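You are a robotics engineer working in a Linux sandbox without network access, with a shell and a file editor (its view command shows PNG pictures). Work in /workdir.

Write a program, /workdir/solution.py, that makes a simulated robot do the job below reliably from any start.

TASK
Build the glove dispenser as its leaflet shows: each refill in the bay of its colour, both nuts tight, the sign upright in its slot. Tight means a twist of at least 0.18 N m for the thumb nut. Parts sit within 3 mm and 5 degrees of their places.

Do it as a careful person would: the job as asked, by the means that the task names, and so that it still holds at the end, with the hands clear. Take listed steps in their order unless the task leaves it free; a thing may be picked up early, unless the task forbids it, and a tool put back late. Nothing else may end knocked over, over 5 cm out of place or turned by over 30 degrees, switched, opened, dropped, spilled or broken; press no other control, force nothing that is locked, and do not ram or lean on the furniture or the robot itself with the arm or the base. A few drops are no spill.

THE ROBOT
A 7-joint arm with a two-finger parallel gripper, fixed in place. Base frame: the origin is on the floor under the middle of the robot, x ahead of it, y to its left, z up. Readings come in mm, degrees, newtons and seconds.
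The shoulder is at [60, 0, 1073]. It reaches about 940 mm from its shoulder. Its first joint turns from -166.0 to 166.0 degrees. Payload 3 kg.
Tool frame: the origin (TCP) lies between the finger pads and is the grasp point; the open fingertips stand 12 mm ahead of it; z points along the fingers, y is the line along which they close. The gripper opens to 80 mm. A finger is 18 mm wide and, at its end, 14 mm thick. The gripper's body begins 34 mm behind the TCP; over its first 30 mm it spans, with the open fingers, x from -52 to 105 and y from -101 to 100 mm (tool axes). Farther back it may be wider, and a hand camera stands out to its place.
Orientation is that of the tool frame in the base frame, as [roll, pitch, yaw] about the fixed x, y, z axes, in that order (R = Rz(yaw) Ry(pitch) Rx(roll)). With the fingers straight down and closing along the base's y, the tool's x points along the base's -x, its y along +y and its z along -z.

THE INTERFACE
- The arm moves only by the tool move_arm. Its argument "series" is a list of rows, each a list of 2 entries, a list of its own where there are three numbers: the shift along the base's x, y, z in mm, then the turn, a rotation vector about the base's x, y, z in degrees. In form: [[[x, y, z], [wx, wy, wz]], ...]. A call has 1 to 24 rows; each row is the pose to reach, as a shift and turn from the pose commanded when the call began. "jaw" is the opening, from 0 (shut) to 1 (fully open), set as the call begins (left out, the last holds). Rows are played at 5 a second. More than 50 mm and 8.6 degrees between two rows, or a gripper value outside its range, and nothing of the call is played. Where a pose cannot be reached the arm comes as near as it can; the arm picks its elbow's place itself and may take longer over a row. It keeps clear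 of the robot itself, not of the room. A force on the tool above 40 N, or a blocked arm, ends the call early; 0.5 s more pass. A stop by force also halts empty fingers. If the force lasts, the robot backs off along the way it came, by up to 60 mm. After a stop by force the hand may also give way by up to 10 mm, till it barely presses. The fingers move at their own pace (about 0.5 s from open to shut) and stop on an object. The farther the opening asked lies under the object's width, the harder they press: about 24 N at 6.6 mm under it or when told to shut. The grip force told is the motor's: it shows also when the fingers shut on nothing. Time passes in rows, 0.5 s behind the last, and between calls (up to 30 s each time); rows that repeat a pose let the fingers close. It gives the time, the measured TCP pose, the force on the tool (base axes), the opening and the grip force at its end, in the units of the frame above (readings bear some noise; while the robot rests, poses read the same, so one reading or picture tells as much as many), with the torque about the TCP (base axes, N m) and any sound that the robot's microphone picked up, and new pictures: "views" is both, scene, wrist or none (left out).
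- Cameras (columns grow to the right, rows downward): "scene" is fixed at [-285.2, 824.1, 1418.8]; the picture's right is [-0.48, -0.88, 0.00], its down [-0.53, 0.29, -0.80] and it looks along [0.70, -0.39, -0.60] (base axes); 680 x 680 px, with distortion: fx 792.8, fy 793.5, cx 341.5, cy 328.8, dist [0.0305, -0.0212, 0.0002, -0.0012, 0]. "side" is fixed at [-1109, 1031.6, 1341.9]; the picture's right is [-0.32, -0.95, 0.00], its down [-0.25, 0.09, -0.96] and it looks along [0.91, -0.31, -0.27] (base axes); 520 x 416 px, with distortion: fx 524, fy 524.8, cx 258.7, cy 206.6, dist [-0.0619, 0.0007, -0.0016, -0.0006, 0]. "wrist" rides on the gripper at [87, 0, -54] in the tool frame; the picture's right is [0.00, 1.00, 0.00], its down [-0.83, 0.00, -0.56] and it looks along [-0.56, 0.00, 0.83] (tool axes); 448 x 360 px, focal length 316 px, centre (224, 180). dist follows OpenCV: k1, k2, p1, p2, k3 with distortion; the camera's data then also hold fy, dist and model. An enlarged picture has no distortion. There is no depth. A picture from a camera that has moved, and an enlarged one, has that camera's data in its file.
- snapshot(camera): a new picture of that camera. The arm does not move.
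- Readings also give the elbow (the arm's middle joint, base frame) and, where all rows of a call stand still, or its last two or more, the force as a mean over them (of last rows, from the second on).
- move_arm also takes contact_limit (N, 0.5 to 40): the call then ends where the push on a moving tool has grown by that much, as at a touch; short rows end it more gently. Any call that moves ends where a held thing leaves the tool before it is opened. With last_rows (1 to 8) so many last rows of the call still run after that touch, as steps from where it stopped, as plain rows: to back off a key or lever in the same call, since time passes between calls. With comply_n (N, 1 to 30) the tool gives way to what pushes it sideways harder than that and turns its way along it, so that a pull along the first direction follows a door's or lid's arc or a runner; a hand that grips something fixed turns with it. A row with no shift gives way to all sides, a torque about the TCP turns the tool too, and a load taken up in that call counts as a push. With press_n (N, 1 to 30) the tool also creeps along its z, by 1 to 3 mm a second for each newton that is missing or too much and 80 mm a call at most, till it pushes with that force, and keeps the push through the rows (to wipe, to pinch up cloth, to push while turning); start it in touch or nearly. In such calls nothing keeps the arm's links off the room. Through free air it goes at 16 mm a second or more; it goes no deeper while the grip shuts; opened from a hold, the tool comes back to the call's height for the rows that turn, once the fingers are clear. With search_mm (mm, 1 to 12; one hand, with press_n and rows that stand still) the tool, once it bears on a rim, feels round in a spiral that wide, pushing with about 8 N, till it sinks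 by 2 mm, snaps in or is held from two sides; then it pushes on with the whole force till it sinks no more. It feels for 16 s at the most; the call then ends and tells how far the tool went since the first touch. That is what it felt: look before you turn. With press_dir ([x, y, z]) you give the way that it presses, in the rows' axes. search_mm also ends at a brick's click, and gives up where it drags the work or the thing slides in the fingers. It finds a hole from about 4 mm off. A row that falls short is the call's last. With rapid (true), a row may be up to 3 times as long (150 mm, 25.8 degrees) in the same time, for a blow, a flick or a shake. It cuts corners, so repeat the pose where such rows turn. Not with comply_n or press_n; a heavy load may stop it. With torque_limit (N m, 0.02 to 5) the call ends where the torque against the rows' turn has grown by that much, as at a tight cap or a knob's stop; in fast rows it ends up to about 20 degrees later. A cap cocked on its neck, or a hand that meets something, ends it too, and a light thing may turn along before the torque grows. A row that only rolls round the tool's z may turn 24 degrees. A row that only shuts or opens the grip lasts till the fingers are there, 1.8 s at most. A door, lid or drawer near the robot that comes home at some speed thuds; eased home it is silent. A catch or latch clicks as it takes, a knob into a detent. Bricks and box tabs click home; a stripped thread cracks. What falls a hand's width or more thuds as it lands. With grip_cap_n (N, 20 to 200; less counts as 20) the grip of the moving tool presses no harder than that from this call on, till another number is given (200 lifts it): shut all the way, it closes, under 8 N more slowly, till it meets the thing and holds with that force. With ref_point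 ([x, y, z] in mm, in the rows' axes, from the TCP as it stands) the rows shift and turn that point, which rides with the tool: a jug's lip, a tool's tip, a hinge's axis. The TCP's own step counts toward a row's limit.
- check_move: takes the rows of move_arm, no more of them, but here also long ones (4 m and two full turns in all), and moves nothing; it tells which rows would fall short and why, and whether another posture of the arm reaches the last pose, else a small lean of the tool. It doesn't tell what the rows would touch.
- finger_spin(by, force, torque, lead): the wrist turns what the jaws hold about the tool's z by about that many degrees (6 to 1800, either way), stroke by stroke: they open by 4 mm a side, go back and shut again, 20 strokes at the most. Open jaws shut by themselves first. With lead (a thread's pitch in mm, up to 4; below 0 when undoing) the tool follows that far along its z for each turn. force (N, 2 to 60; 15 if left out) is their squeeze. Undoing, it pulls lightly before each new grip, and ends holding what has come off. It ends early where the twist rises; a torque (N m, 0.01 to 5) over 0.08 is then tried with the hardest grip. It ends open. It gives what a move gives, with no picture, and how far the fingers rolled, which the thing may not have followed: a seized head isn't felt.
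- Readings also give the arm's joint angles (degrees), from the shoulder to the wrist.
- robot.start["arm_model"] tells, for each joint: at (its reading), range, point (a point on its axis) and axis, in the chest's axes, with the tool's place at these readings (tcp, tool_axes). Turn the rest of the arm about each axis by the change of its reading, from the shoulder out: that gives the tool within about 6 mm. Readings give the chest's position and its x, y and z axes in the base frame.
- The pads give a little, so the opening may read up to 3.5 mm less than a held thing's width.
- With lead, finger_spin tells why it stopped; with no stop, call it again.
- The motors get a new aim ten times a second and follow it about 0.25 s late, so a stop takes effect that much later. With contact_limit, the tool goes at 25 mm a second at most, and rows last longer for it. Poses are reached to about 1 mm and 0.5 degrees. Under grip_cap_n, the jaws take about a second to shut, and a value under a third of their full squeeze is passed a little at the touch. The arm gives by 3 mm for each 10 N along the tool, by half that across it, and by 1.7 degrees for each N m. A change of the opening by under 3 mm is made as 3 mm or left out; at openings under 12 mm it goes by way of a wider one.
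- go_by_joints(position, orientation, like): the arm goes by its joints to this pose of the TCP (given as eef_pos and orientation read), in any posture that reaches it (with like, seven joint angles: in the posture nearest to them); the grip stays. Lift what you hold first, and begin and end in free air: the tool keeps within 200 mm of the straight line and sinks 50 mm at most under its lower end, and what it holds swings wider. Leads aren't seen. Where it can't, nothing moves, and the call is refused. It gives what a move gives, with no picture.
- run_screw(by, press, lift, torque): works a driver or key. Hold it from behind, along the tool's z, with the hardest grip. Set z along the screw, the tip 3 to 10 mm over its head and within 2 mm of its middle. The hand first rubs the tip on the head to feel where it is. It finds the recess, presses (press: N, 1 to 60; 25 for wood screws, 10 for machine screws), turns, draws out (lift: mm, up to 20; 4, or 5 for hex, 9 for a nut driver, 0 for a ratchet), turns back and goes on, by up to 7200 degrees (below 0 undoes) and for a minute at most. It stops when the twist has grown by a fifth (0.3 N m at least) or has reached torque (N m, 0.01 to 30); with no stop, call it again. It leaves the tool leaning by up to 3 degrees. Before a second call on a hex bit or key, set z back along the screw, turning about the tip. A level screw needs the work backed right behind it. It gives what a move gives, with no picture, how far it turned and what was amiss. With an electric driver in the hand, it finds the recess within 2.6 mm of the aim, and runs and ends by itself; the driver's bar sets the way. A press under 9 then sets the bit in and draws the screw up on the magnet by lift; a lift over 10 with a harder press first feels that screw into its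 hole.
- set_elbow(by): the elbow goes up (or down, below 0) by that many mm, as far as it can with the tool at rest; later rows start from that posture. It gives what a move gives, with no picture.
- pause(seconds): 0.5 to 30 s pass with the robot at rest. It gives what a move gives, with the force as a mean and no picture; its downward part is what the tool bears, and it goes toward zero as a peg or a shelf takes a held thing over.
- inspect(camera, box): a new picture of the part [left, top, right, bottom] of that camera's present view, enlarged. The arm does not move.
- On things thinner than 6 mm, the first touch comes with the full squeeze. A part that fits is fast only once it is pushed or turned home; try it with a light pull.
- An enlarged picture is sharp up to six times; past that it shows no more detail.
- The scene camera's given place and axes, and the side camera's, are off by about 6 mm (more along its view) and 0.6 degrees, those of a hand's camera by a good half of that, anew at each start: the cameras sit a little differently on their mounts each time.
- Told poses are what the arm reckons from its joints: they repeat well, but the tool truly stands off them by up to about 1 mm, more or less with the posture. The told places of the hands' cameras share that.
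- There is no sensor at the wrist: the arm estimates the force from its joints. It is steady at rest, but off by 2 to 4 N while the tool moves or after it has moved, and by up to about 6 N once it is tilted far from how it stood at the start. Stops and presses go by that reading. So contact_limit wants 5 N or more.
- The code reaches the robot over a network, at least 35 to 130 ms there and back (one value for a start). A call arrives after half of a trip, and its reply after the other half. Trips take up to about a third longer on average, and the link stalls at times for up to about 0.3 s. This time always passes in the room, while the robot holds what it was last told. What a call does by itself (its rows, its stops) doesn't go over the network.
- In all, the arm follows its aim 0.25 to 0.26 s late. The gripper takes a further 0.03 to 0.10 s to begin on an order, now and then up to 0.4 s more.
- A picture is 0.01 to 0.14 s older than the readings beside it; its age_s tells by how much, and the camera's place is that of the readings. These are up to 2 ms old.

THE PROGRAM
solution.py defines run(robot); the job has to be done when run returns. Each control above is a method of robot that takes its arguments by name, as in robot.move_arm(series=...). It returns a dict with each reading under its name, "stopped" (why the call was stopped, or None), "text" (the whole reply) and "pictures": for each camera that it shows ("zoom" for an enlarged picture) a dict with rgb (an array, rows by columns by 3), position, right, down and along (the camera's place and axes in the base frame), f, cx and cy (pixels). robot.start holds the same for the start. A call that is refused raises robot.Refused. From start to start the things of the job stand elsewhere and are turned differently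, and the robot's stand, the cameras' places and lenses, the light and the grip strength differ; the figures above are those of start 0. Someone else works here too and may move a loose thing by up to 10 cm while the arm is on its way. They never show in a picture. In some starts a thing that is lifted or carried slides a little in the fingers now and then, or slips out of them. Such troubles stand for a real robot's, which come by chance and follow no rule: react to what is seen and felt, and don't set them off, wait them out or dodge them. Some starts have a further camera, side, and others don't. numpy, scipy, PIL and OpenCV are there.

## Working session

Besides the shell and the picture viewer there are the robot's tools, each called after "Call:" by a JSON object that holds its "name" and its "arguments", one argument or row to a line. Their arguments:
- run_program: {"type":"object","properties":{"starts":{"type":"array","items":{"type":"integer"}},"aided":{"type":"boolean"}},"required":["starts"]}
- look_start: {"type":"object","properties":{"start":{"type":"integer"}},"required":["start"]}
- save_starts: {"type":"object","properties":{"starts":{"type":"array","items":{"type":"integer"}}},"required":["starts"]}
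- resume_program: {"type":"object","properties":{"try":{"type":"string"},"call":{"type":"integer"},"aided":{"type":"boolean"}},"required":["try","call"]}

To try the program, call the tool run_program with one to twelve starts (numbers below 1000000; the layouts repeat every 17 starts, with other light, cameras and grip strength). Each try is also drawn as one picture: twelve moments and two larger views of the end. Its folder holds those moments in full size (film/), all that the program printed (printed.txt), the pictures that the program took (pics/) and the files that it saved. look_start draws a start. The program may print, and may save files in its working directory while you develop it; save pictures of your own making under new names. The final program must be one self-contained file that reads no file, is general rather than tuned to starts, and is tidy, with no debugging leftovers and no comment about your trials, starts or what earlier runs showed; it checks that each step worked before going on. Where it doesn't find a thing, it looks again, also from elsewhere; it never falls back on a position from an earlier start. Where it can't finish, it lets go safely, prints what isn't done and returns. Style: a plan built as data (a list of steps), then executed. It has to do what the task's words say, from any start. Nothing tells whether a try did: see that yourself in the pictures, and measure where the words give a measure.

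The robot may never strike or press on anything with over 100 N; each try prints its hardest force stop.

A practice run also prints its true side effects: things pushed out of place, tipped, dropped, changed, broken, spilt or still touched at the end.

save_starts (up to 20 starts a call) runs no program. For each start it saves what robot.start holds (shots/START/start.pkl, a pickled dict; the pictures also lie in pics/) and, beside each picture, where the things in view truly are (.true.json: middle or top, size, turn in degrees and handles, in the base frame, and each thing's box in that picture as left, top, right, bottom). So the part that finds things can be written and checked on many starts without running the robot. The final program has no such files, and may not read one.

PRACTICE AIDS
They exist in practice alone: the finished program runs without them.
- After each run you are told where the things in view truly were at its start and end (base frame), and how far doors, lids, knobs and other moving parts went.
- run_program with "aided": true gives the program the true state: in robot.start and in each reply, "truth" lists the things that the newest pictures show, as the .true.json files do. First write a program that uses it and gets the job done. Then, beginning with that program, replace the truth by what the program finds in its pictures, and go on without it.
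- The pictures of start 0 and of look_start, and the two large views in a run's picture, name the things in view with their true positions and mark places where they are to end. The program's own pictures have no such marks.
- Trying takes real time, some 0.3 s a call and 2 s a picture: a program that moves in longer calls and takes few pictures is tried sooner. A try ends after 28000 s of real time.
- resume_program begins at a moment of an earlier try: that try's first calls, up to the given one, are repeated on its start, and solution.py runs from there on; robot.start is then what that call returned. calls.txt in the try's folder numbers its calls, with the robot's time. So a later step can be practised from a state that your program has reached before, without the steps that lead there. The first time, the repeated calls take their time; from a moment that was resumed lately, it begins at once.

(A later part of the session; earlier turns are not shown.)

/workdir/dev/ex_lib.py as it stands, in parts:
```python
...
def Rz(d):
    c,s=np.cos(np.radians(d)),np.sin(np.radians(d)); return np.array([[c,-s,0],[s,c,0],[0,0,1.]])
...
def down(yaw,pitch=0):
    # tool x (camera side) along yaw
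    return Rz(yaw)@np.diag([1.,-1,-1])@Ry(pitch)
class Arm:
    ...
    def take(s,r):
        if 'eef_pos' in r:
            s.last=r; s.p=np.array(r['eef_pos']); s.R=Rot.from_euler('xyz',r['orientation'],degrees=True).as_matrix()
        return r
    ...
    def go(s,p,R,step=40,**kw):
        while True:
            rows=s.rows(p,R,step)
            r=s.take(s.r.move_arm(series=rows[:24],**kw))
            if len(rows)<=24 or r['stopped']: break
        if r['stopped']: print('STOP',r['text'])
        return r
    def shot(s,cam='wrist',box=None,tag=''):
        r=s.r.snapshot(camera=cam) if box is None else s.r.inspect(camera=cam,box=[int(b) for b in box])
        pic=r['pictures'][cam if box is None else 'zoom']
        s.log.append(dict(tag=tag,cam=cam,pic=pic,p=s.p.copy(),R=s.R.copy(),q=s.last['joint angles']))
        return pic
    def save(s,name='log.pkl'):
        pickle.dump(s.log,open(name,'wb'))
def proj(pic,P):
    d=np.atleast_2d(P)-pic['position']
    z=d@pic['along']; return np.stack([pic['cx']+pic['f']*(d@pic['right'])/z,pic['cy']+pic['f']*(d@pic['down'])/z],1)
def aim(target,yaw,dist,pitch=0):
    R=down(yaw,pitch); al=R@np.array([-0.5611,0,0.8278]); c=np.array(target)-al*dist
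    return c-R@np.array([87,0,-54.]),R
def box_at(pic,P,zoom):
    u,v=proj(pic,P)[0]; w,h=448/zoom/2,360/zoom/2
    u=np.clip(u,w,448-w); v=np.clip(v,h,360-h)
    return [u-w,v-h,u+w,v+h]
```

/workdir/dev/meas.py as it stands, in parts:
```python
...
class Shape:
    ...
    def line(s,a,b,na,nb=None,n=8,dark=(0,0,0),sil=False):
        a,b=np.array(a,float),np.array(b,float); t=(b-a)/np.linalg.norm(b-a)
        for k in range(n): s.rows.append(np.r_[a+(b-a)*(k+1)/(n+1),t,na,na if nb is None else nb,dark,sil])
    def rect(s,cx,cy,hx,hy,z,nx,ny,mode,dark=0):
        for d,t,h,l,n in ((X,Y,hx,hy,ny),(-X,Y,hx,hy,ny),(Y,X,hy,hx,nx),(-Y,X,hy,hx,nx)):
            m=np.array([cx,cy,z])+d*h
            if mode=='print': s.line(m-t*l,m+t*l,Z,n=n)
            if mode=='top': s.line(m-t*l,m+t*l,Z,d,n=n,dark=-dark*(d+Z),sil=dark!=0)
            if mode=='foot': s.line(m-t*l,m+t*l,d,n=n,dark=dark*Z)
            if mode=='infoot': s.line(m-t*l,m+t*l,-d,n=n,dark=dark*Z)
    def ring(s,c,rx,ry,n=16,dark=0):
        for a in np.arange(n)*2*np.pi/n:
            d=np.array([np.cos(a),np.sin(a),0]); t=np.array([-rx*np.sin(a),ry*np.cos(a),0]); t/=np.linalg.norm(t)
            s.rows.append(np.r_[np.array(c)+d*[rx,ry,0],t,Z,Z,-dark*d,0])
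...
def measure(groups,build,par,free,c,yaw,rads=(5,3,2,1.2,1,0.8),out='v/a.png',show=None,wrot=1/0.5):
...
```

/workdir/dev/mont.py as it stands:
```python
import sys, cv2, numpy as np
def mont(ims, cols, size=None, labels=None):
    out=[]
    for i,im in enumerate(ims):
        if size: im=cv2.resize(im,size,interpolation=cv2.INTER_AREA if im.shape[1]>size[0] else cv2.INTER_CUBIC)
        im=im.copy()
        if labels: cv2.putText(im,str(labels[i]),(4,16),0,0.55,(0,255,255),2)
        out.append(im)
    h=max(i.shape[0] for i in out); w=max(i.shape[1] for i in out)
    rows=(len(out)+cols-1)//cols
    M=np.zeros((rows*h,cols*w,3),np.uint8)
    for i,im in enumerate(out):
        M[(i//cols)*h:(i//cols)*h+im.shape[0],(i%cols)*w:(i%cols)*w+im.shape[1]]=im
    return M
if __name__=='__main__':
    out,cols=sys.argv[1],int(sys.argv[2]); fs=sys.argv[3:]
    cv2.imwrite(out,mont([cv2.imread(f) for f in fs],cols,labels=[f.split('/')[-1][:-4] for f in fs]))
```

View /workdir/v/a.png

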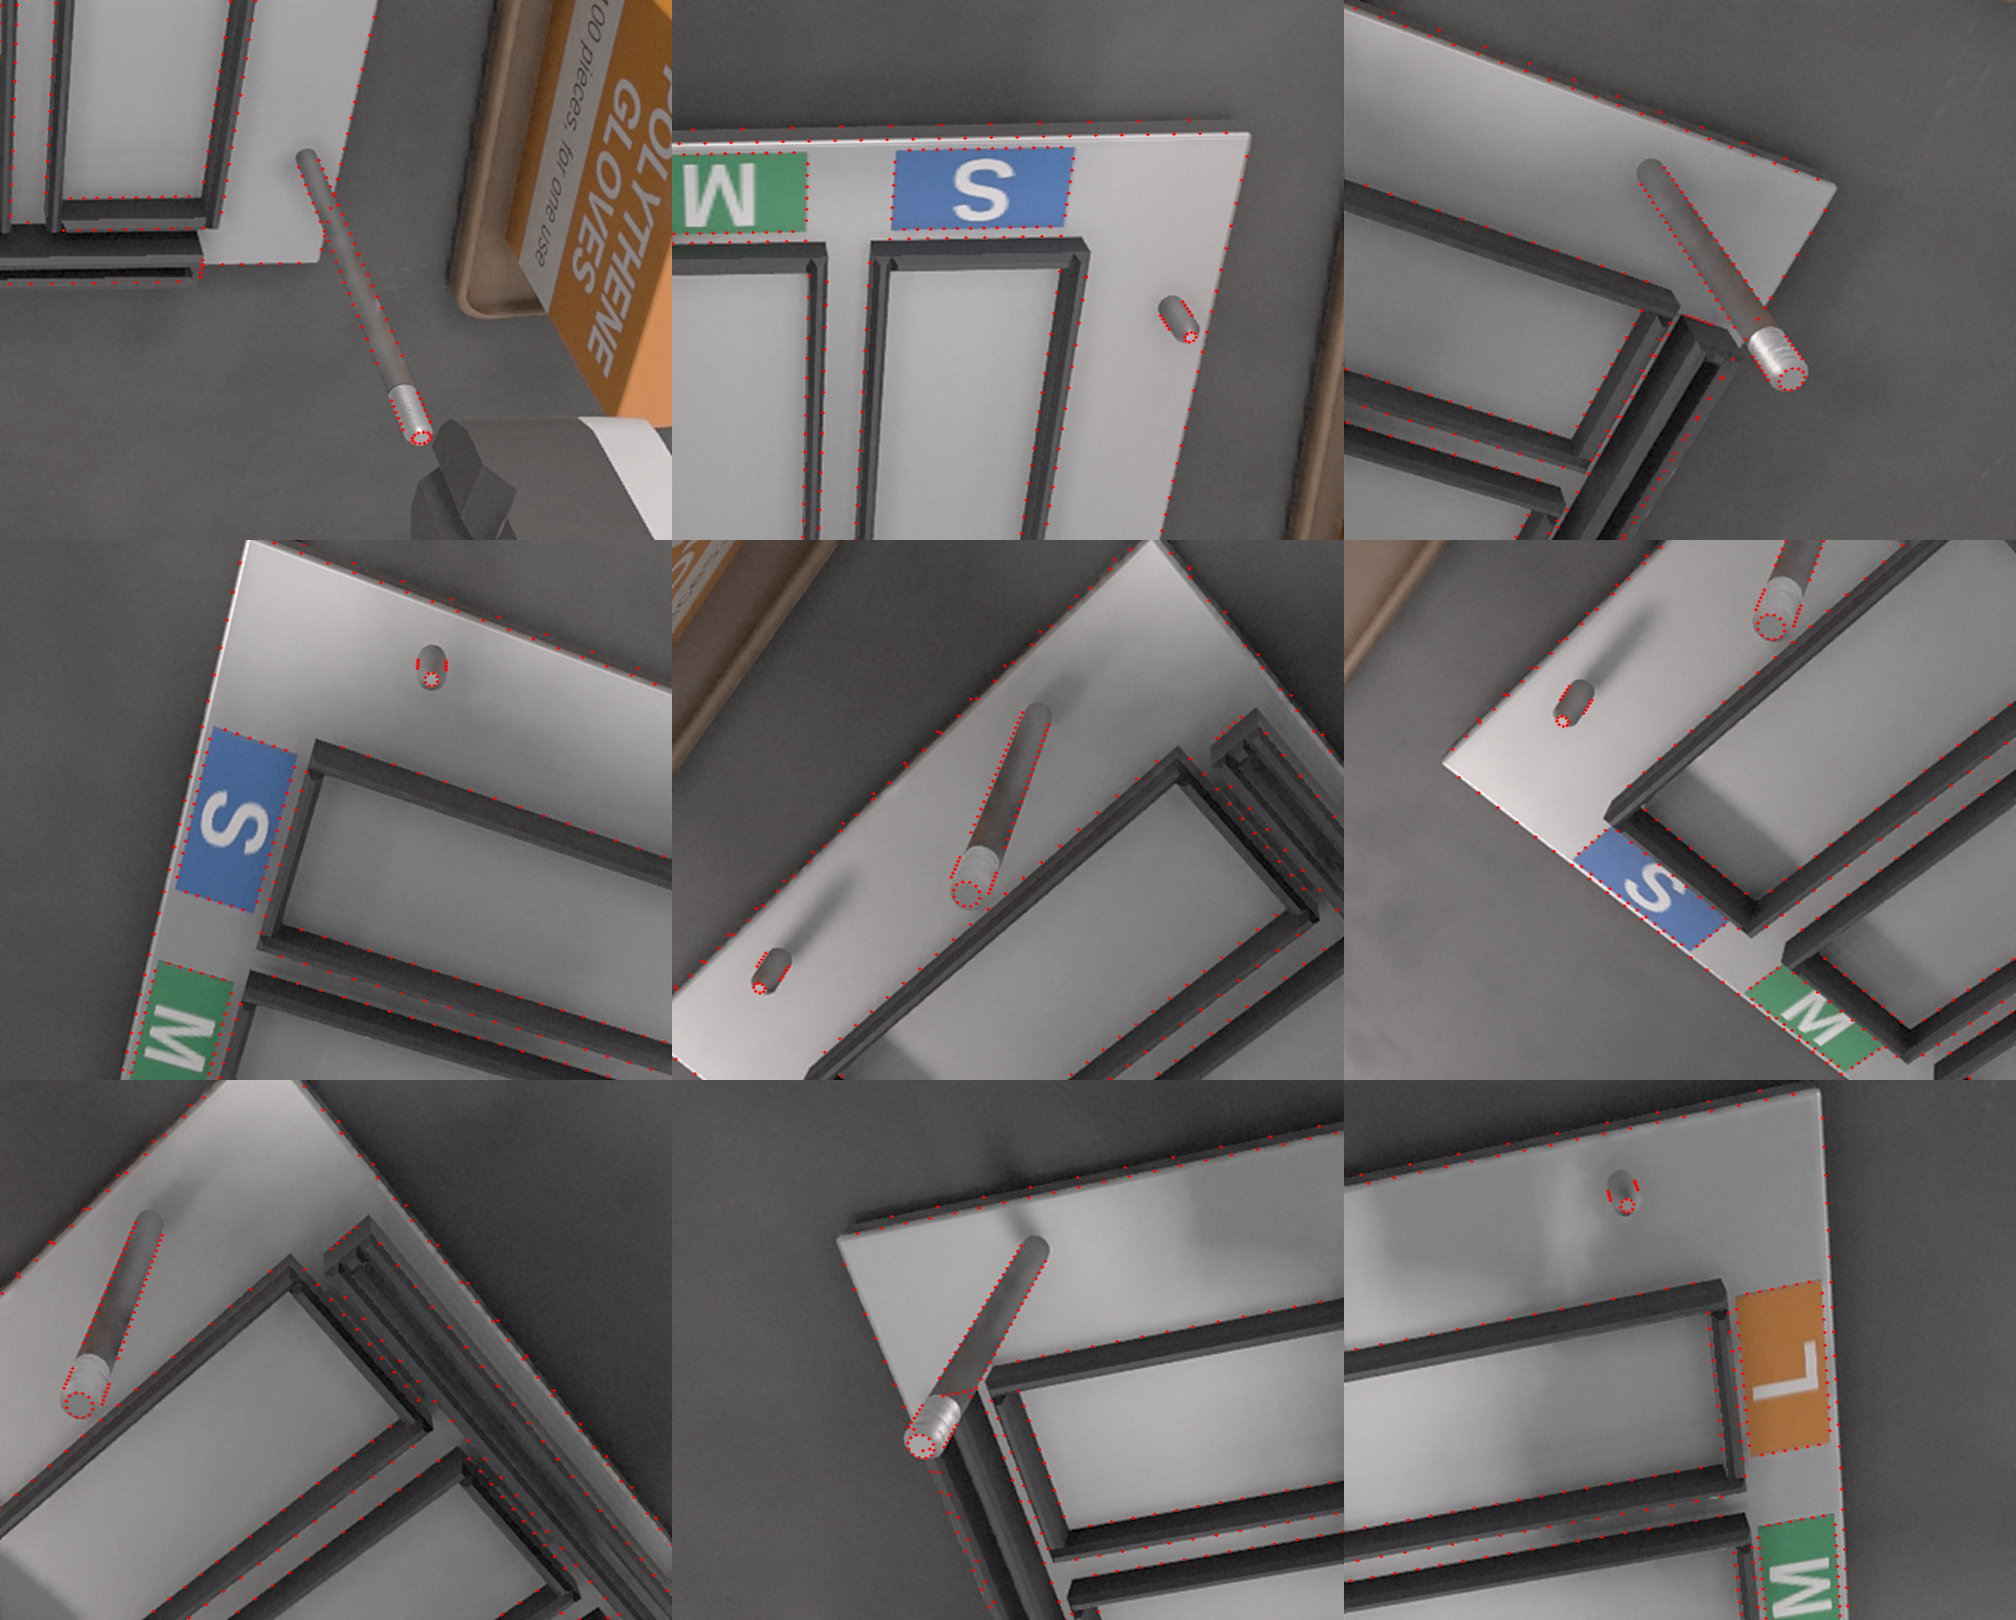

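```bash
cd /workdir; cat > dev/meas2.py <<'E'
import sys; sys.path.insert(0,'dev')
from meas import *
L=pickle.load(open('runs/004_start6/log.pkl','rb'))
G=[]
for l in L:
    if not l['tag'].endswith('z'): G.append([])
    G[-1].append(l['pic'])
def boxs(hx,hy,h):
    s=Shape(); s.rect(0,0,hx,hy,0,10,25,'top'); s.rect(0,0,hx,hy,-h,10,25,'foot')
    for a in (1,-1):
        for b in (1,-1): s.line((a*hx,b*hy,0),(a*hx,b*hy,-h),a*X,b*Y,n=12)
    return s
def cheek(p):
    s=boxs(p['hx'],60,p['h'])
    s.ring((0,p['y1'],0),p['r'],p['r'],24,1); s.ring((0,-p['y2'],0),p['r'],p['r'],24,1); return s
par=dict(hx=9,h=73,y1=44,y2=44,r=4)
print(measure(G[0:2],cheek,par,list(par),[[178,633,797],[236,579,797]],-43,out='v/a.png',rads=(6,4,3,2,1.2,1))[0])
def refill(p):
    s=boxs(p['hx'],58,p['h']); s.ring((0,p['ey'],0),p['a'],p['b'],40,-1); return s
par=dict(hx=20,h=72,ey=0,a=14,b=29)
print(measure(G[2:5],refill,par,list(par),[[313,720,796],[362,675,796],[362,675,796]],-43,out='v/b.png',rads=(6,4,3,2,1.2,1))[0])
def bar(p):
    s=boxs(p['hx'],119,10)
    s.ring((0,p['y1'],0),p['r'],p['r'],24,1); s.ring((0,-p['y2'],0),p['r'],p['r'],24,1); return s
par=dict(hx=12,y1=109,y2=109,r=4)
print(measure(G[5:6],bar,par,list(par),[635,339,734],-48,out='v/c.png',rads=(6,4,3,2,1.2,1))[0])
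E
python3 dev/meas2.py | grep -v '^[0-4] '
cat dev/ex_lib.py > solution.py; cat >> solution.py <<'E'
def run(robot):
    a=Arm(robot)
    T={}
    for t in robot.start['truth']: T.setdefault(t['name'],[]).append(t)
    b=T['dispenser base'][0]; c=np.array(b['centre']); c[2]=730; Rb=Rz(b['yaw'])
    S=robot.start['pictures']['scene']
    # finger profile against the wall
    p=np.array([420,450,1000.])
    v=p-S['position']; yaw=np.degrees(np.arctan2(v[1],v[0]))+360
    for y,j in ((yaw,1.0),(yaw,0.5),(yaw-90,0.5)):
        a.go(p,down(y),jaw=j); a.go(p,down(y))
        u,w=proj(S,p+[0,0,15])[0]
        a.shot('scene',[u-60,w-60,u+60,w+60],'finger'); a.shot(tag='f')
    for yaw,P,dist,pitch in ((311,[60,73,15],200,-15),(221,[60,73,15],200,-25),(221,[109,44,97],170,0),(221,[109,44,97],170,25)):
        P=c+Rb@np.array(P); p,R=aim(P,yaw,dist,pitch)
        a.go([p[0],p[1],1000],R,jaw=1.0); r=a.go(p,R); print(p,r['joint angles'])
        pic=a.shot(tag='slot'); a.shot(box=box_at(pic,P,5),tag='slotz')
        a.go([p[0],p[1],1000],R)
    a.save()
E
```

```text
5 676 0.183 {'hx': 8.98, 'h': 72.63, 'y1': 44.05, 'y2': 44.01, 'r': 3.79}
{'hx': np.float64(8.97980205216674), 'h': np.float64(72.62563294913923), 'y1': np.float64(44.054224179759515), 'y2': np.float64(44.01419283649805), 'r': np.float64(3.79046364265675)}
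5 1085 0.247 {'hx': 19.92, 'h': 71.04, 'ey': 0.14, 'a': 13.78, 'b': 28.16}
{'hx': np.float64(19.92030474575372), 'h': np.float64(71.04493705006868), 'ey': np.float64(0.14155458288514608), 'a': np.float64(13.782515982085041), 'b': np.float64(28.155221253258844)}
5 279 0.226 {'hx': 11.98, 'y1': 108.96, 'y2': 109.03, 'r': 3.82}
{'hx': np.float64(11.98004420031614), 'y1': np.float64(108.9556645767143), 'y2': np.float64(109.02770849385433), 'r': np.float64(3.819954544453267)}
```

Call:
{"name": "run_program", "arguments": {
  "starts": [6],
  "aided": true
}}

```text
start 6: the program ran to its end; ended at 33 s after 32 calls; force stops 0; side effects: none; picture: runs/005_start6/film.png
truly, at the start (base frame, mm): dispenser base middle [469.0, 513.0, 774.0], turned -49.0 degrees; side cheek middle [178.0, 633.0, 760.0], turned -43.0 degrees; side cheek middle [236.0, 579.0, 760.0], turned -43.0 degrees; blue glove refill middle [265.0, 765.0, 760.0], turned -43.0 degrees; green glove refill middle [313.0, 720.0, 760.0], turned -43.0 degrees; orange glove refill middle [362.0, 675.0, 760.0], turned -43.0 degrees; keeper bar middle [635.0, 339.0, 729.0], turned 42.0 degrees; gloves sign middle [746.0, 313.0, 791.0], turned 42.0 degrees; thumb nut middle [649.0, 234.0, 731.0], turned -48.0 degrees; thumb nut middle [604.0, 194.0, 731.0], turned -48.0 degrees; dispenser fittings tray middle [667.0, 304.0, 729.0], turned -48.0 degrees
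truly, at the end (base frame, mm): dispenser base middle [469.0, 513.0, 774.0], turned -49.0 degrees; side cheek middle [178.0, 633.0, 760.0], turned -43.0 degrees; side cheek middle [236.0, 579.0, 760.0], turned -43.0 degrees; blue glove refill middle [265.0, 765.0, 760.0], turned -43.0 degrees; green glove refill middle [313.0, 720.0, 760.0], turned -43.0 degrees; orange glove refill middle [362.0, 675.0, 760.0], turned -43.0 degrees; keeper bar middle [635.0, 339.0, 729.0], turned 42.0 degrees; gloves sign middle [746.0, 313.0, 791.0], turned 42.0 degrees; thumb nut middle [649.0, 234.0, 731.0], turned -48.0 degrees; thumb nut middle [604.0, 194.0, 731.0], turned -48.0 degrees; dispenser fittings tray middle [667.0, 304.0, 729.0], turned -48.0 degrees; glove dispenser leaflet middle [839.0, 568.0, 853.0], turned -51.0 degrees; refill tray middle [260.0, 663.0, 725.0], turned -43.0 degrees
[598.38231679 475.43314564 846.23126886] [31.9, 46.4, 8.6, 83.8, 11.3, 51.3, -100.2]
[510.62436812 469.68273158 835.44926416] [53.6, 33.0, -6.6, 120.9, 4.4, 1.5, 3.6]
[567.38790644 454.10088596 913.726     ] [50.8, 33.3, -10.4, 95.4, 7.3, 52.0, -3.6]
[595.64256367 478.66228477 909.1449485 ] [43.8, 67.6, -7.6, 26.5, 6.7, 108.8, -0.8]
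```

```bash
cd /workdir; python3 - <<'E'
import sys; sys.path.insert(0,'dev')
from ex_lib import *
import cv2
from mont import mont
L=pickle.load(open('runs/005_start6/log.pkl','rb'))
ims=[]
for l in L:
    pic=l['pic']; im=(255*(pic['rgb'][...,::-1]/255.)**0.55).astype(np.uint8)
    if l['tag']=='finger':
        print(pic['f']/((l['p']-pic['position'])@pic['along']),'px/mm',pic['along'], (l['p']-pic['position']))
        for z in range(-30,16,5):
            for y in range(-70,71,5):
                u=proj(pic,l['p']+l['R']@np.array([0,y,z]))[0]; cv2.circle(im,(int(u[0]),int(u[1])),2 if y%10==0 and z%10==0 else 1,(0,0,255) if y and z else (0,255,0),-1)
        ims.append(im)
    elif l['tag']=='slotz': ims.append(cv2.resize(im,None,fx=1.5,fy=1.5))
cv2.imwrite('v/a.png',mont(ims[:2]+ims[3:],3))
E
```

```text
5.340944220672096 px/mm [ 0.6769 -0.0436 -0.7348] [ 659.4  -66.3 -554.6]
5.342469030486119 px/mm [ 0.6769 -0.0436 -0.7348] [ 659.3  -67.3 -554.3]
5.344358275295383 px/mm [ 0.6769 -0.0436 -0.7348] [ 658.7  -66.3 -554.5]
```

View /workdir/v/a.png

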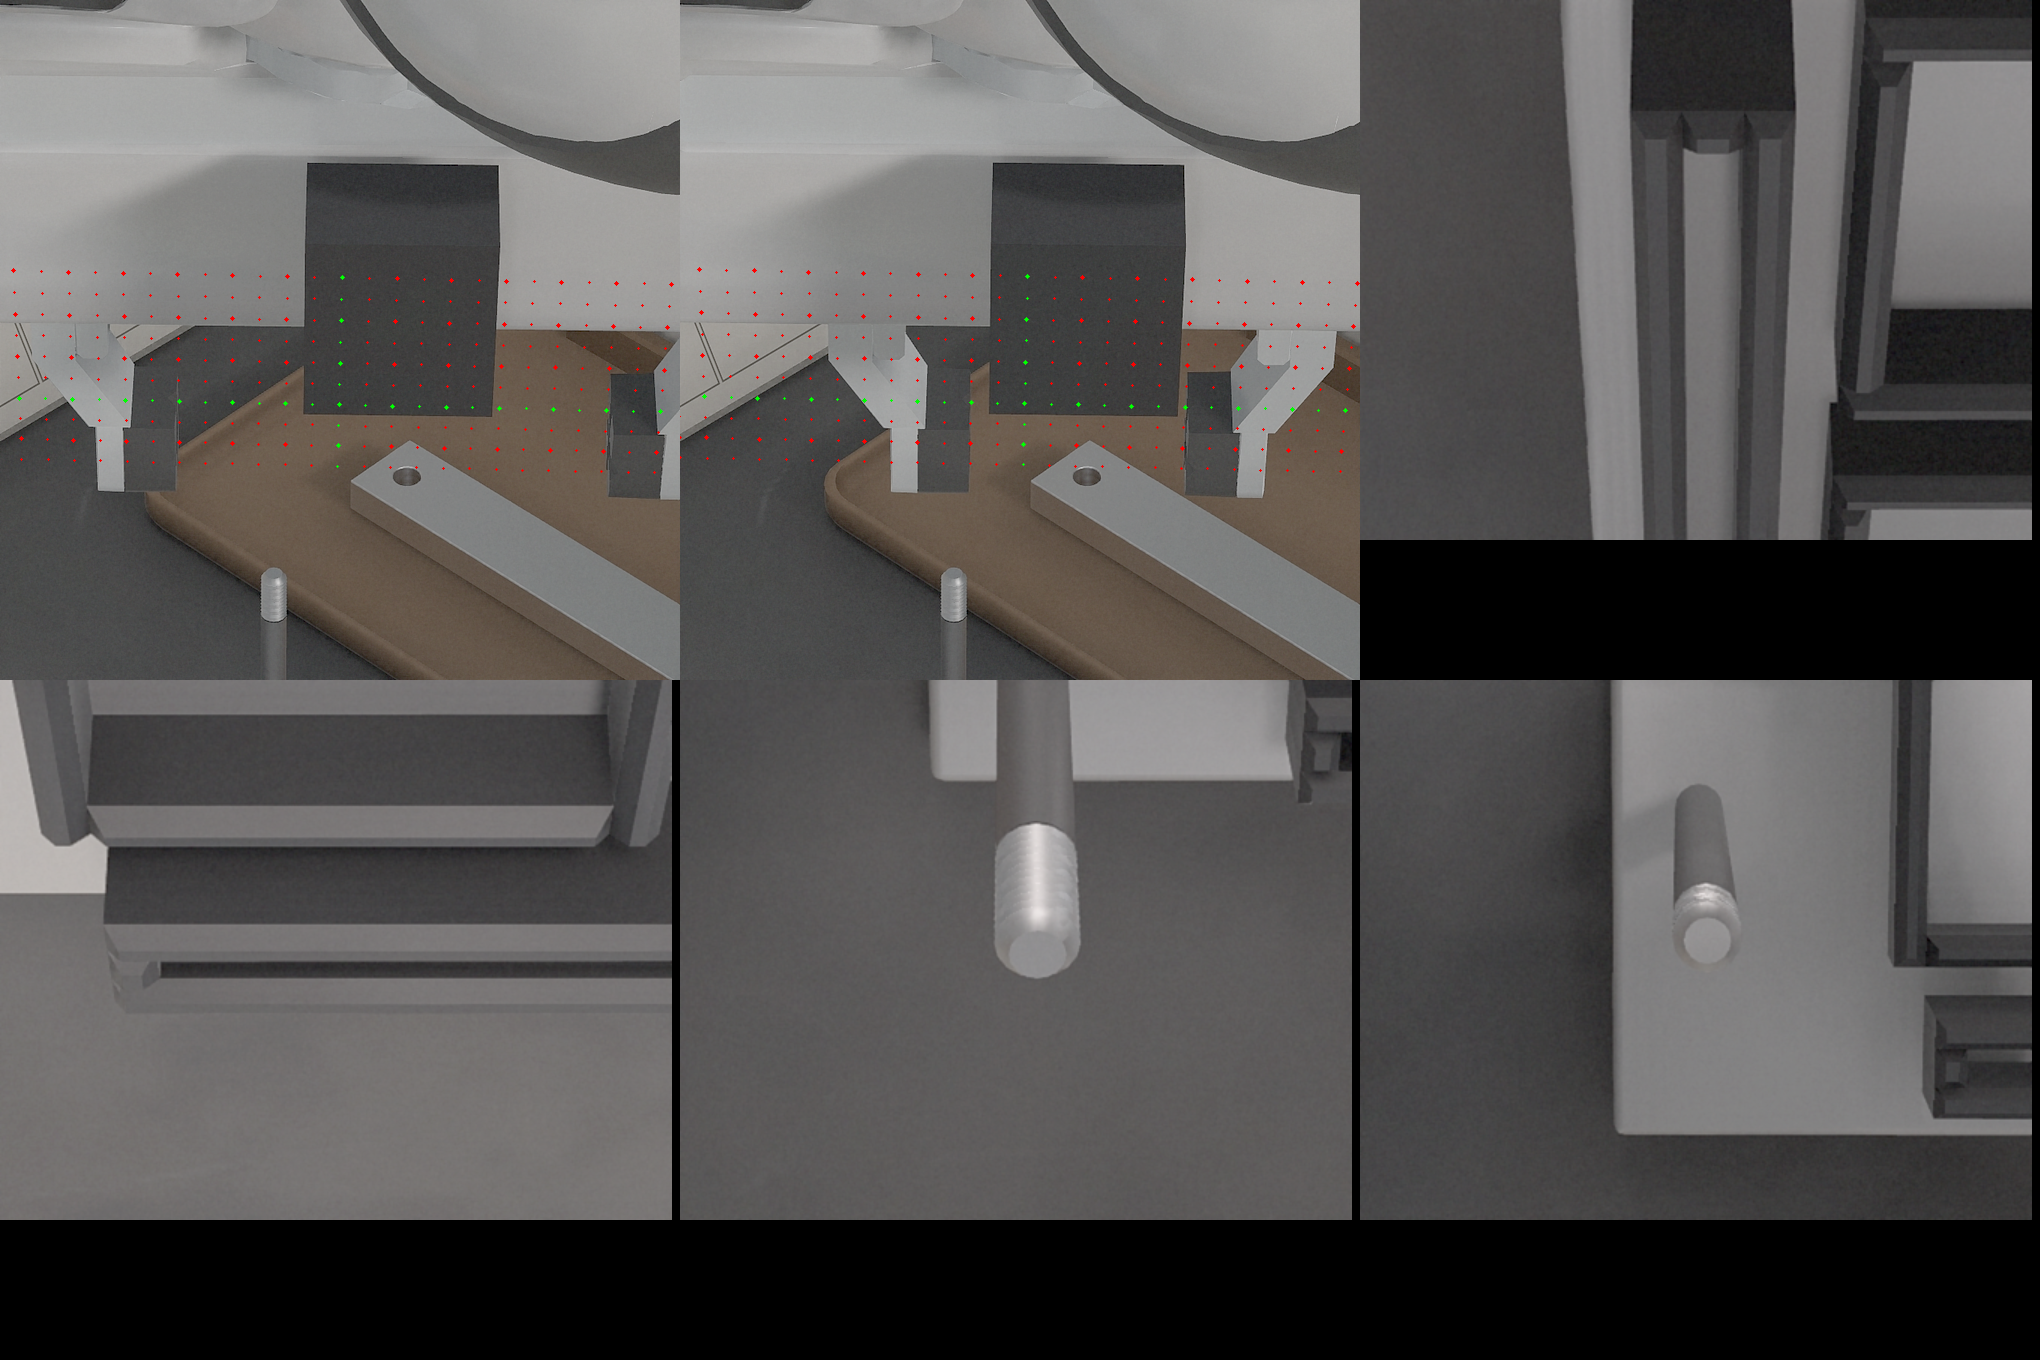

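```bash
cd /workdir; cat > dev/meas3.py <<'E'
import sys; sys.path.insert(0,'dev')
from meas import *
L=pickle.load(open('runs/005_start6/log.pkl','rb'))
L=[l['pic'] for l in L if l['tag'].startswith('slot')]
G=[L[2*k:2*k+2] for k in range(4)]
par=dict(th=10,pitch=60,ly=-75,lx=20,lh=9.5,lz=0.8,by=0,ox=24.5,oy=62.5,ix=21,iy=59,h=10,sy=73.3,sx=80,sw=5.2,sh=15,px=109,py=44,qy=-44,pr=3,tr=3,qr=3,pz=97,ptip=2,qz=16.3,qtip=1.3)
par,poses=measure(G,base,par,[],[469,513,730],-49,rads=(5,3,2,1,0.6,0.4))
def back(k,uv,axis,val):
    R,t=poses[k]; pic=G[k][1]; e=-R.T@t; d=R.T@np.array([(uv[0]/1.5-pic['cx'])/pic['f'],(uv[1]/1.5-pic['cy'])/pic['f'],1]); return (e+d*(val-e[axis])/d[axis]).round(2)
print('eyes',[(-R.T@t).round(1) for R,t in poses])
for n,uv in dict(outL=(1634-1360,200),inL=(1684-1360,200),inR=(1742-1360,200),outR=(1792-1360,200),endfoot=(1712-1360,153)).items(): print(n,back(0,uv,2,0),back(0,uv,2,17),back(0,uv,2,20))
for n,uv in dict(endwalltop=(1712-1360,111),endflat=(1712-1360,139)).items(): print(n,back(0,uv,0,80),back(0,uv,0,79))
for n,uv in dict(fronttop=(400,924-680),flat=(400,951-680),flat2=(400,961-680),far1=(400,978-680),far2=(400,1004-680),far3=(400,1013-680)).items(): print(n,[back(1,uv,1,y)[2] for y in (68,69,70,71,72,76,77,78,79)])
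for n,uv in dict(bayfoot=(400,715-680),baytop=(400,805-680),bayflat=(400,837-680),bayflat2=(400,846-680)).items(): print(n,[back(1,uv,1,y)[2] for y in (59,60,60.5,61,62,62.5)])
print(back(1,(104,924-680),1,68),back(1,(161,970-680),1,76))
E
python3 dev/meas3.py
```

```text
0 2026 0.428 {}
1 1998 0.361 {}
2 1935 0.276 {}
3 1919 0.275 {}
4 1914 0.27 {}
5 1892 0.262 {}
eyes [array([209.4,  75.3, 142.4]), array([ 61.4, -96.6, 114.5]), array([111. , -50.6, 233.8]), array([111.3,   8.7, 299.2])]
outL [53.89 81.45  0.  ] [72.45 80.72 17.  ] [75.73 80.59 20.  ]
inL [53.89 76.98  0.  ] [72.45 76.79 17.  ] [75.73 76.75 20.  ]
inR [53.89 71.81  0.  ] [72.46 72.23 17.  ] [75.73 72.3  20.  ]
outR [53.89 67.34  0.  ] [72.46 68.3  17.  ] [75.73 68.47 20.  ]
endfoot [59.96 74.5   0.  ] [77.8 74.6 17. ] [80.95 74.62 20.  ]
endwalltop [80.   74.6  14.64] [79.   74.6  13.65]
endflat [80.   74.61 17.62] [79.   74.61 16.66]
fronttop [np.float64(14.4), np.float64(13.79), np.float64(13.18), np.float64(12.57), np.float64(11.96), np.float64(9.53), np.float64(8.92), np.float64(8.32), np.float64(7.71)]
flat [np.float64(16.95), np.float64(16.35), np.float64(15.76), np.float64(15.17), np.float64(14.58), np.float64(12.21), np.float64(11.61), np.float64(11.02), np.float64(10.43)]
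flat2 [np.float64(17.88), np.float64(17.29), np.float64(16.71), np.float64(16.12), np.float64(15.53), np.float64(13.19), np.float64(12.6), np.float64(12.01), np.float64(11.43)]
far1 [np.float64(19.46), np.float64(18.88), np.float64(18.31), np.float64(17.73), np.float64(17.15), np.float64(14.84), np.float64(14.27), np.float64(13.69), np.float64(13.11)]
far2 [np.float64(21.85), np.float64(21.29), np.float64(20.73), np.float64(20.16), np.float64(19.6), np.float64(17.35), np.float64(16.79), np.float64(16.22), np.float64(15.66)]
far3 [np.float64(22.67), np.float64(22.11), np.float64(21.56), np.float64(21.0), np.float64(20.44), np.float64(18.21), np.float64(17.65), np.float64(17.09), np.float64(16.54)]
bayfoot [np.float64(0.04), np.float64(-0.69), np.float64(-1.06), np.float64(-1.43), np.float64(-2.17), np.float64(-2.53)]
baytop [np.float64(8.84), np.float64(8.16), np.float64(7.82), np.float64(7.48), np.float64(6.81), np.float64(6.47)]
bayflat [np.float64(11.87), np.float64(11.21), np.float64(10.88), np.float64(10.56), np.float64(9.9), np.float64(9.57)]
bayflat2 [np.float64(12.72), np.float64(12.06), np.float64(11.74), np.float64(11.41), np.float64(10.76), np.float64(10.43)]
[79.99 68.   14.42] [75.86 76.   14.08]
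```

View /workdir/v/a.png

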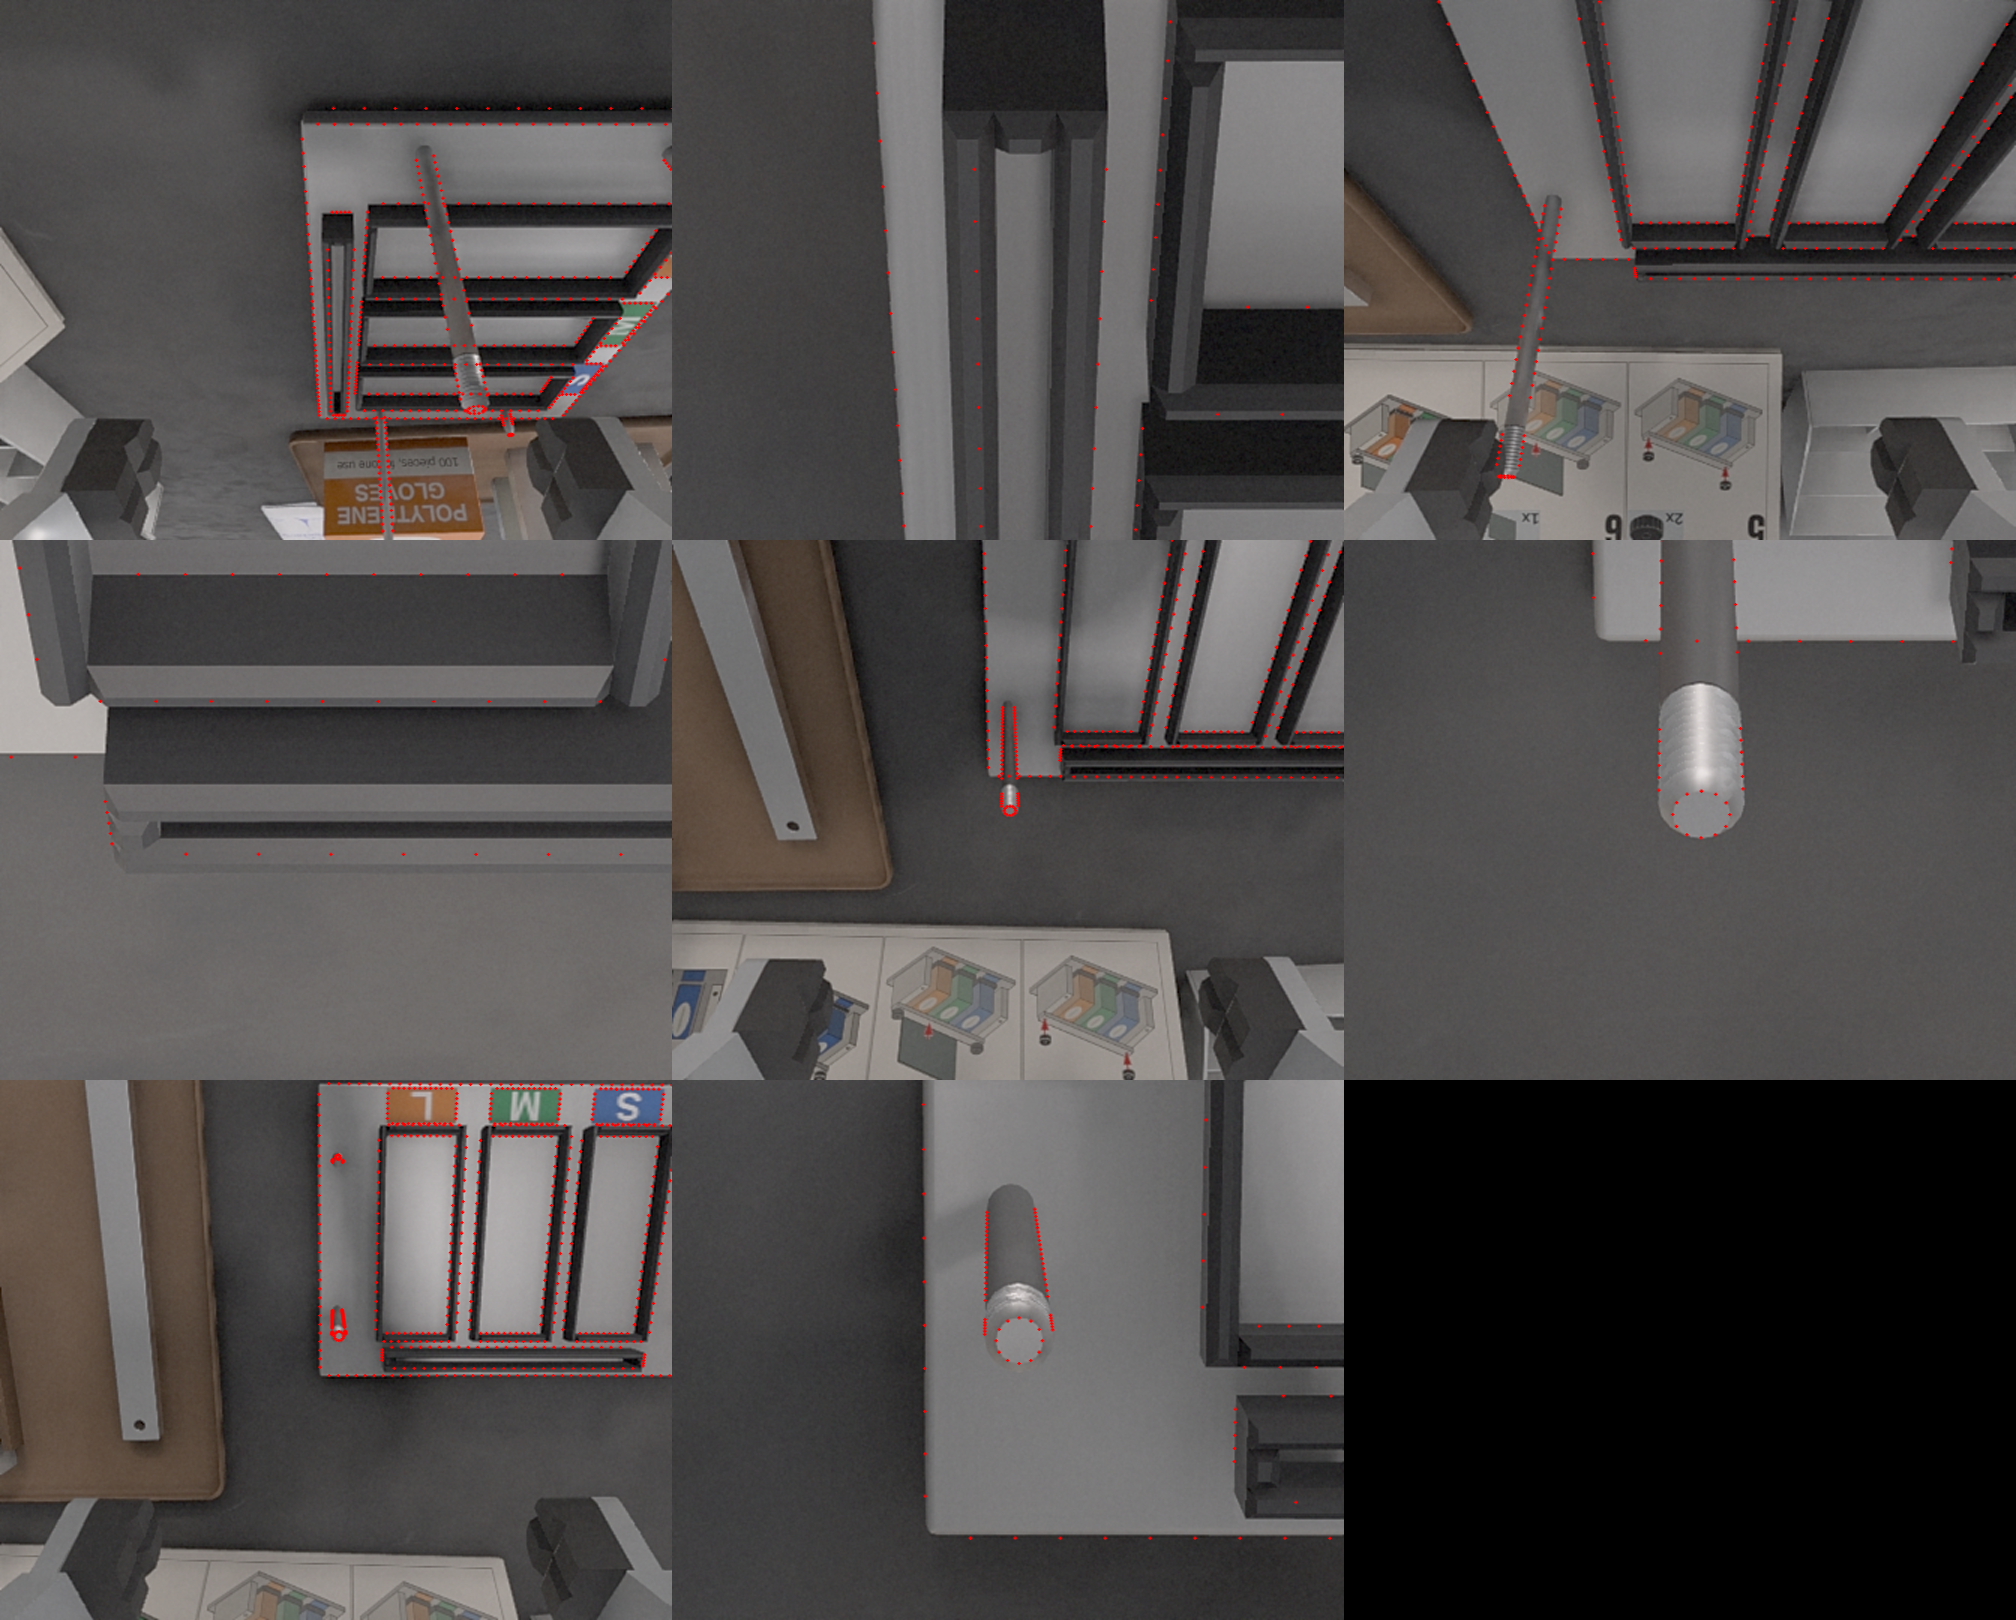

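```bash
cd /workdir; cat dev/ex_lib.py > solution.py; cat >> solution.py <<'E'
def run(robot):
    np.set_printoptions(precision=2,suppress=True)
    a=Arm(robot)
    S=robot.start['pictures']['side']
    p=np.array([300,560,1000.])
    v=p-S['position']; yaw=np.degrees(np.arctan2(v[1],v[0]))+360
    for y in (yaw-90,yaw,yaw-180):
        a.go(p,down(y),jaw=0.4); a.go(p,down(y))
        u,w=proj(S,p+[0,0,70])[0]
        a.shot('side',[u-55,w-44,u+55,w+44],'hand')
    def err(p,R): return (a.p-p), Rot.from_matrix(a.R@R.T).as_rotvec(degrees=True)
    for p,R in ((np.array([450,500,900.]),down(230)),(np.array([600,520,880.]),down(150))):
        a.go(p,R); print('arrive',*err(p,R))
        a.take(robot.pause(seconds=1)); print('pause',*err(p,R))
        a.take(robot.move_arm(series=[[[0,0,0],[0,0,0]]])); print('null',*err(p,R))
        for k in range(4):
            a.go(p,R); print('corr',*err(p,R),a.last['contact_force'])
        p0,R0=a.p.copy(),a.R.copy(); tot=np.zeros(3)
        for d in ([.2,0,0],[.2,0,0],[.2,0,0],[-.3,0,0],[-.3,0,0],[0,.5,0],[0,0,-5],[0,0,-20],[0,0,25],[0,0,-5],[10,0,0],[-10,0,0]):
            a.take(robot.move_arm(series=[[d,[0,0,0]]])); tot+=d; print('step',d,*err(p0+tot,R0),a.last['contact_force'])
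        a.take(robot.move_arm(series=[[[0,0,-4*k],[0,0,0]] for k in range(1,6)],contact_limit=5)); tot+=[0,0,-20]; print('guard',*err(p0+tot,R0),a.last['contact_force'],a.last['stopped'])
        for k in range(2):
            pic=a.shot(tag='w'); Rc=np.array([pic['right'],pic['down'],pic['along']]).T
            print('mount',a.R.T@(pic['position']-a.p),Rot.from_matrix(a.R.T@Rc).as_euler('xyz',degrees=True))
    print([t for t in a.last.get('truth',[]) if 'leaf' in t['name']])
    a.save()
E
```

```text
(no output)
```

Call:
{"name": "run_program", "arguments": {
  "starts": [3]
}}

```text
start 3: the program ran to its end; ended at 52 s after 53 calls; force stops 0; side effects: none; picture: runs/006_start3/film.png
truly, at the start (base frame, mm): dispenser base middle [435.0, 538.0, 774.0], turned 65.0 degrees; side cheek middle [122.0, 624.0, 760.0], turned -43.0 degrees; side cheek middle [180.0, 569.0, 760.0], turned -43.0 degrees; blue glove refill middle [210.0, 755.0, 760.0], turned -43.0 degrees; green glove refill middle [258.0, 710.0, 760.0], turned -43.0 degrees; orange glove refill middle [306.0, 664.0, 760.0], turned -43.0 degrees; keeper bar middle [599.0, 355.0, 729.0], turned 39.0 degrees; gloves sign middle [708.0, 325.0, 791.0], turned 39.0 degrees; thumb nut middle [608.0, 249.0, 731.0], turned -51.0 degrees; thumb nut middle [562.0, 211.0, 731.0], turned -51.0 degrees
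truly, at the end (base frame, mm): dispenser base middle [435.0, 538.0, 774.0], turned 65.0 degrees; side cheek middle [122.0, 624.0, 760.0], turned -43.0 degrees; side cheek middle [180.0, 569.0, 760.0], turned -43.0 degrees; blue glove refill middle [210.0, 755.0, 760.0], turned -43.0 degrees; green glove refill middle [258.0, 710.0, 760.0], turned -43.0 degrees; orange glove refill middle [306.0, 664.0, 760.0], turned -43.0 degrees; keeper bar middle [599.0, 355.0, 729.0], turned 39.0 degrees; gloves sign middle [708.0, 325.0, 791.0], turned 39.0 degrees; thumb nut middle [608.0, 249.0, 731.0], turned -51.0 degrees; thumb nut middle [562.0, 211.0, 731.0], turned -51.0 degrees; refill tray middle [205.0, 653.0, 725.0], turned -43.0 degrees; packet of large gloves middle [154.0, 921.0, 723.0], its own corners [[140.0, 776.0, 721.0], [218.0, 861.0, 720.0], [93.0, 985.0, 720.0], [10.0, 907.0, 726.0]], 75% lying open
   99.6] [ -0.22  -0.01 -92.3 ] [-0.5, -0.9, 0.9]
corr [-150.6   60.2   99.6] [ -0.22  -0.01 -92.3 ] [-0.5, -0.9, 0.9]
step [0.2, 0, 0] [0.9 0.1 0. ] [0. 0. 0.] [-1.3, -0.9, 1.6]
step [0.2, 0, 0] [0.6 0.1 0. ] [0. 0. 0.] [-1.3, -0.9, 1.6]
step [0.2, 0, 0] [0.2 0.2 0. ] [-0.07  0.07  0.  ] [-0.9, -0.7, 1.5]
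step [-0.3, 0, 0] [0.7 0.1 0. ] [0. 0. 0.] [-1.0, -0.8, 1.5]
step [-0.3, 0, 0] [1.2 0.  0.1] [-0.07 -0.07  0.  ] [0.0, -1.0, 1.3]
step [0, 0.5, 0] [ 1.  -0.4  0. ] [0. 0. 0.] [0.0, -0.9, 1.3]
step [0, 0, -5] [ 1.  -0.4  0.2] [0. 0. 0.] [-0.1, -0.4, 1.4]
step [0, 0, -20] [ 0.6 -0.2  0.3] [-0.07 -0.07  0.  ] [-2.3, -0.7, 2.0]
step [0, 0, 25] [ 0.7 -0.5  0.6] [0. 0. 0.] [-0.8, -1.6, 0.3]
step [0, 0, -5] [ 0.7 -0.2  0.3] [0. 0. 0.] [-1.7, -0.6, 1.4]
step [10, 0, 0] [-8.3 -0.3  0.3] [0.07 0.07 0.  ] [-2.4, 0.0, 0.8]
step [-10, 0, 0] [-7.4 -1.1  0.1] [-0.07 -0.07 -0.1 ] [-1.0, 0.5, -0.1]
guard [-7.9 -0.6  0.1] [-0.07 -0.07  0.  ] [-0.3, -0.3, 2.1] None
mount [ 85.24   0.58 -53.95] [-34.2   -0.03  90.04]
mount [ 85.32   0.51 -54.05] [-34.19  -0.02  90.03]
arrive [-299.8   38.3   91.6] [ -0.24   0.18 -12.3 ]
pause [-299.8   38.4   91.7] [ -0.3   0.1 -12.3]
null [-299.8   38.4   91.7] [ -0.3   0.1 -12.3]
corr [-297.7   38.5   90.8] [ -0.16   0.12 -12.3 ] [-1.3, 0.4, 0.7]
corr [-296.4   37.3   90.1] [ -0.16   0.12 -12.8 ] [-2.0, 0.9, 0.6]
corr [-296.3   37.2   90.2] [ -0.16   0.12 -12.8 ] [-1.7, 0.6, 0.6]
corr [-295.3   37.3   89.4] [ -0.16   0.12 -12.8 ] [-1.6, 1.0, 0.5]
step [0.2, 0, 0] [ 0.6 -0.7 -0.2] [-0.07  0.07  0.  ] [-1.0, -0.4, 1.2]
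step [0.2, 0, 0] [ 0.3 -0.4  0. ] [-0.07 -0.07  0.  ] [-0.4, 1.0, 0.8]
step [0.2, 0, 0] [ 0.  -0.4 -0.4] [-0.14 -0.01 -0.  ] [-1.1, -0.6, -0.6]
step [-0.3, 0, 0] [ 0.4 -0.4  0.2] [-0.07 -0.07  0.  ] [-1.6, 0.6, 0.4]
step [-0.3, 0, 0] [ 0.5 -0.5 -0.1] [-0.14 -0.01 -0.  ] [-0.3, 1.1, 1.3]
step [0, 0.5, 0] [ 0.6 -0.9  0. ] [-0.07  0.07  0.  ] [-0.4, 1.0, 1.2]
step [0, 0, -5] [ 0.3 -0.3  0. ] [-0.07 -0.07  0.  ] [-1.3, 0.5, 1.3]
step [0, 0, -20] [ 0.5 -0.3  0.3] [-0.07 -0.07 -0.1 ] [-0.8, -0.8, 1.0]
step [0, 0, 25] [ 0.  -0.5  0. ] [-0.07  0.07  0.  ] [-1.7, -1.7, 0.1]
step [0, 0, -5] [ 0.  -0.2  0.1] [0. 0. 0.] [-1.0, -0.9, 1.0]
step [10, 0, 0] [-8.1 -0.7  0. ] [0. 0. 0.] [-0.2, 0.0, 0.2]
step [-10, 0, 0] [-8.3 -0.8 -0.1] [-0.07 -0.07  0.  ] [-0.6, -0.9, 1.4]
guard [-8.2 -0.2  0.3] [-0.14 -0.01 -0.  ] [-0.8, 0.5, 0.7] None
mount [ 85.43   0.53 -53.95] [-34.21   0.04  90.04]
mount [ 85.43   0.53 -53.95] [-34.2    0.04  90.04]
[]
```

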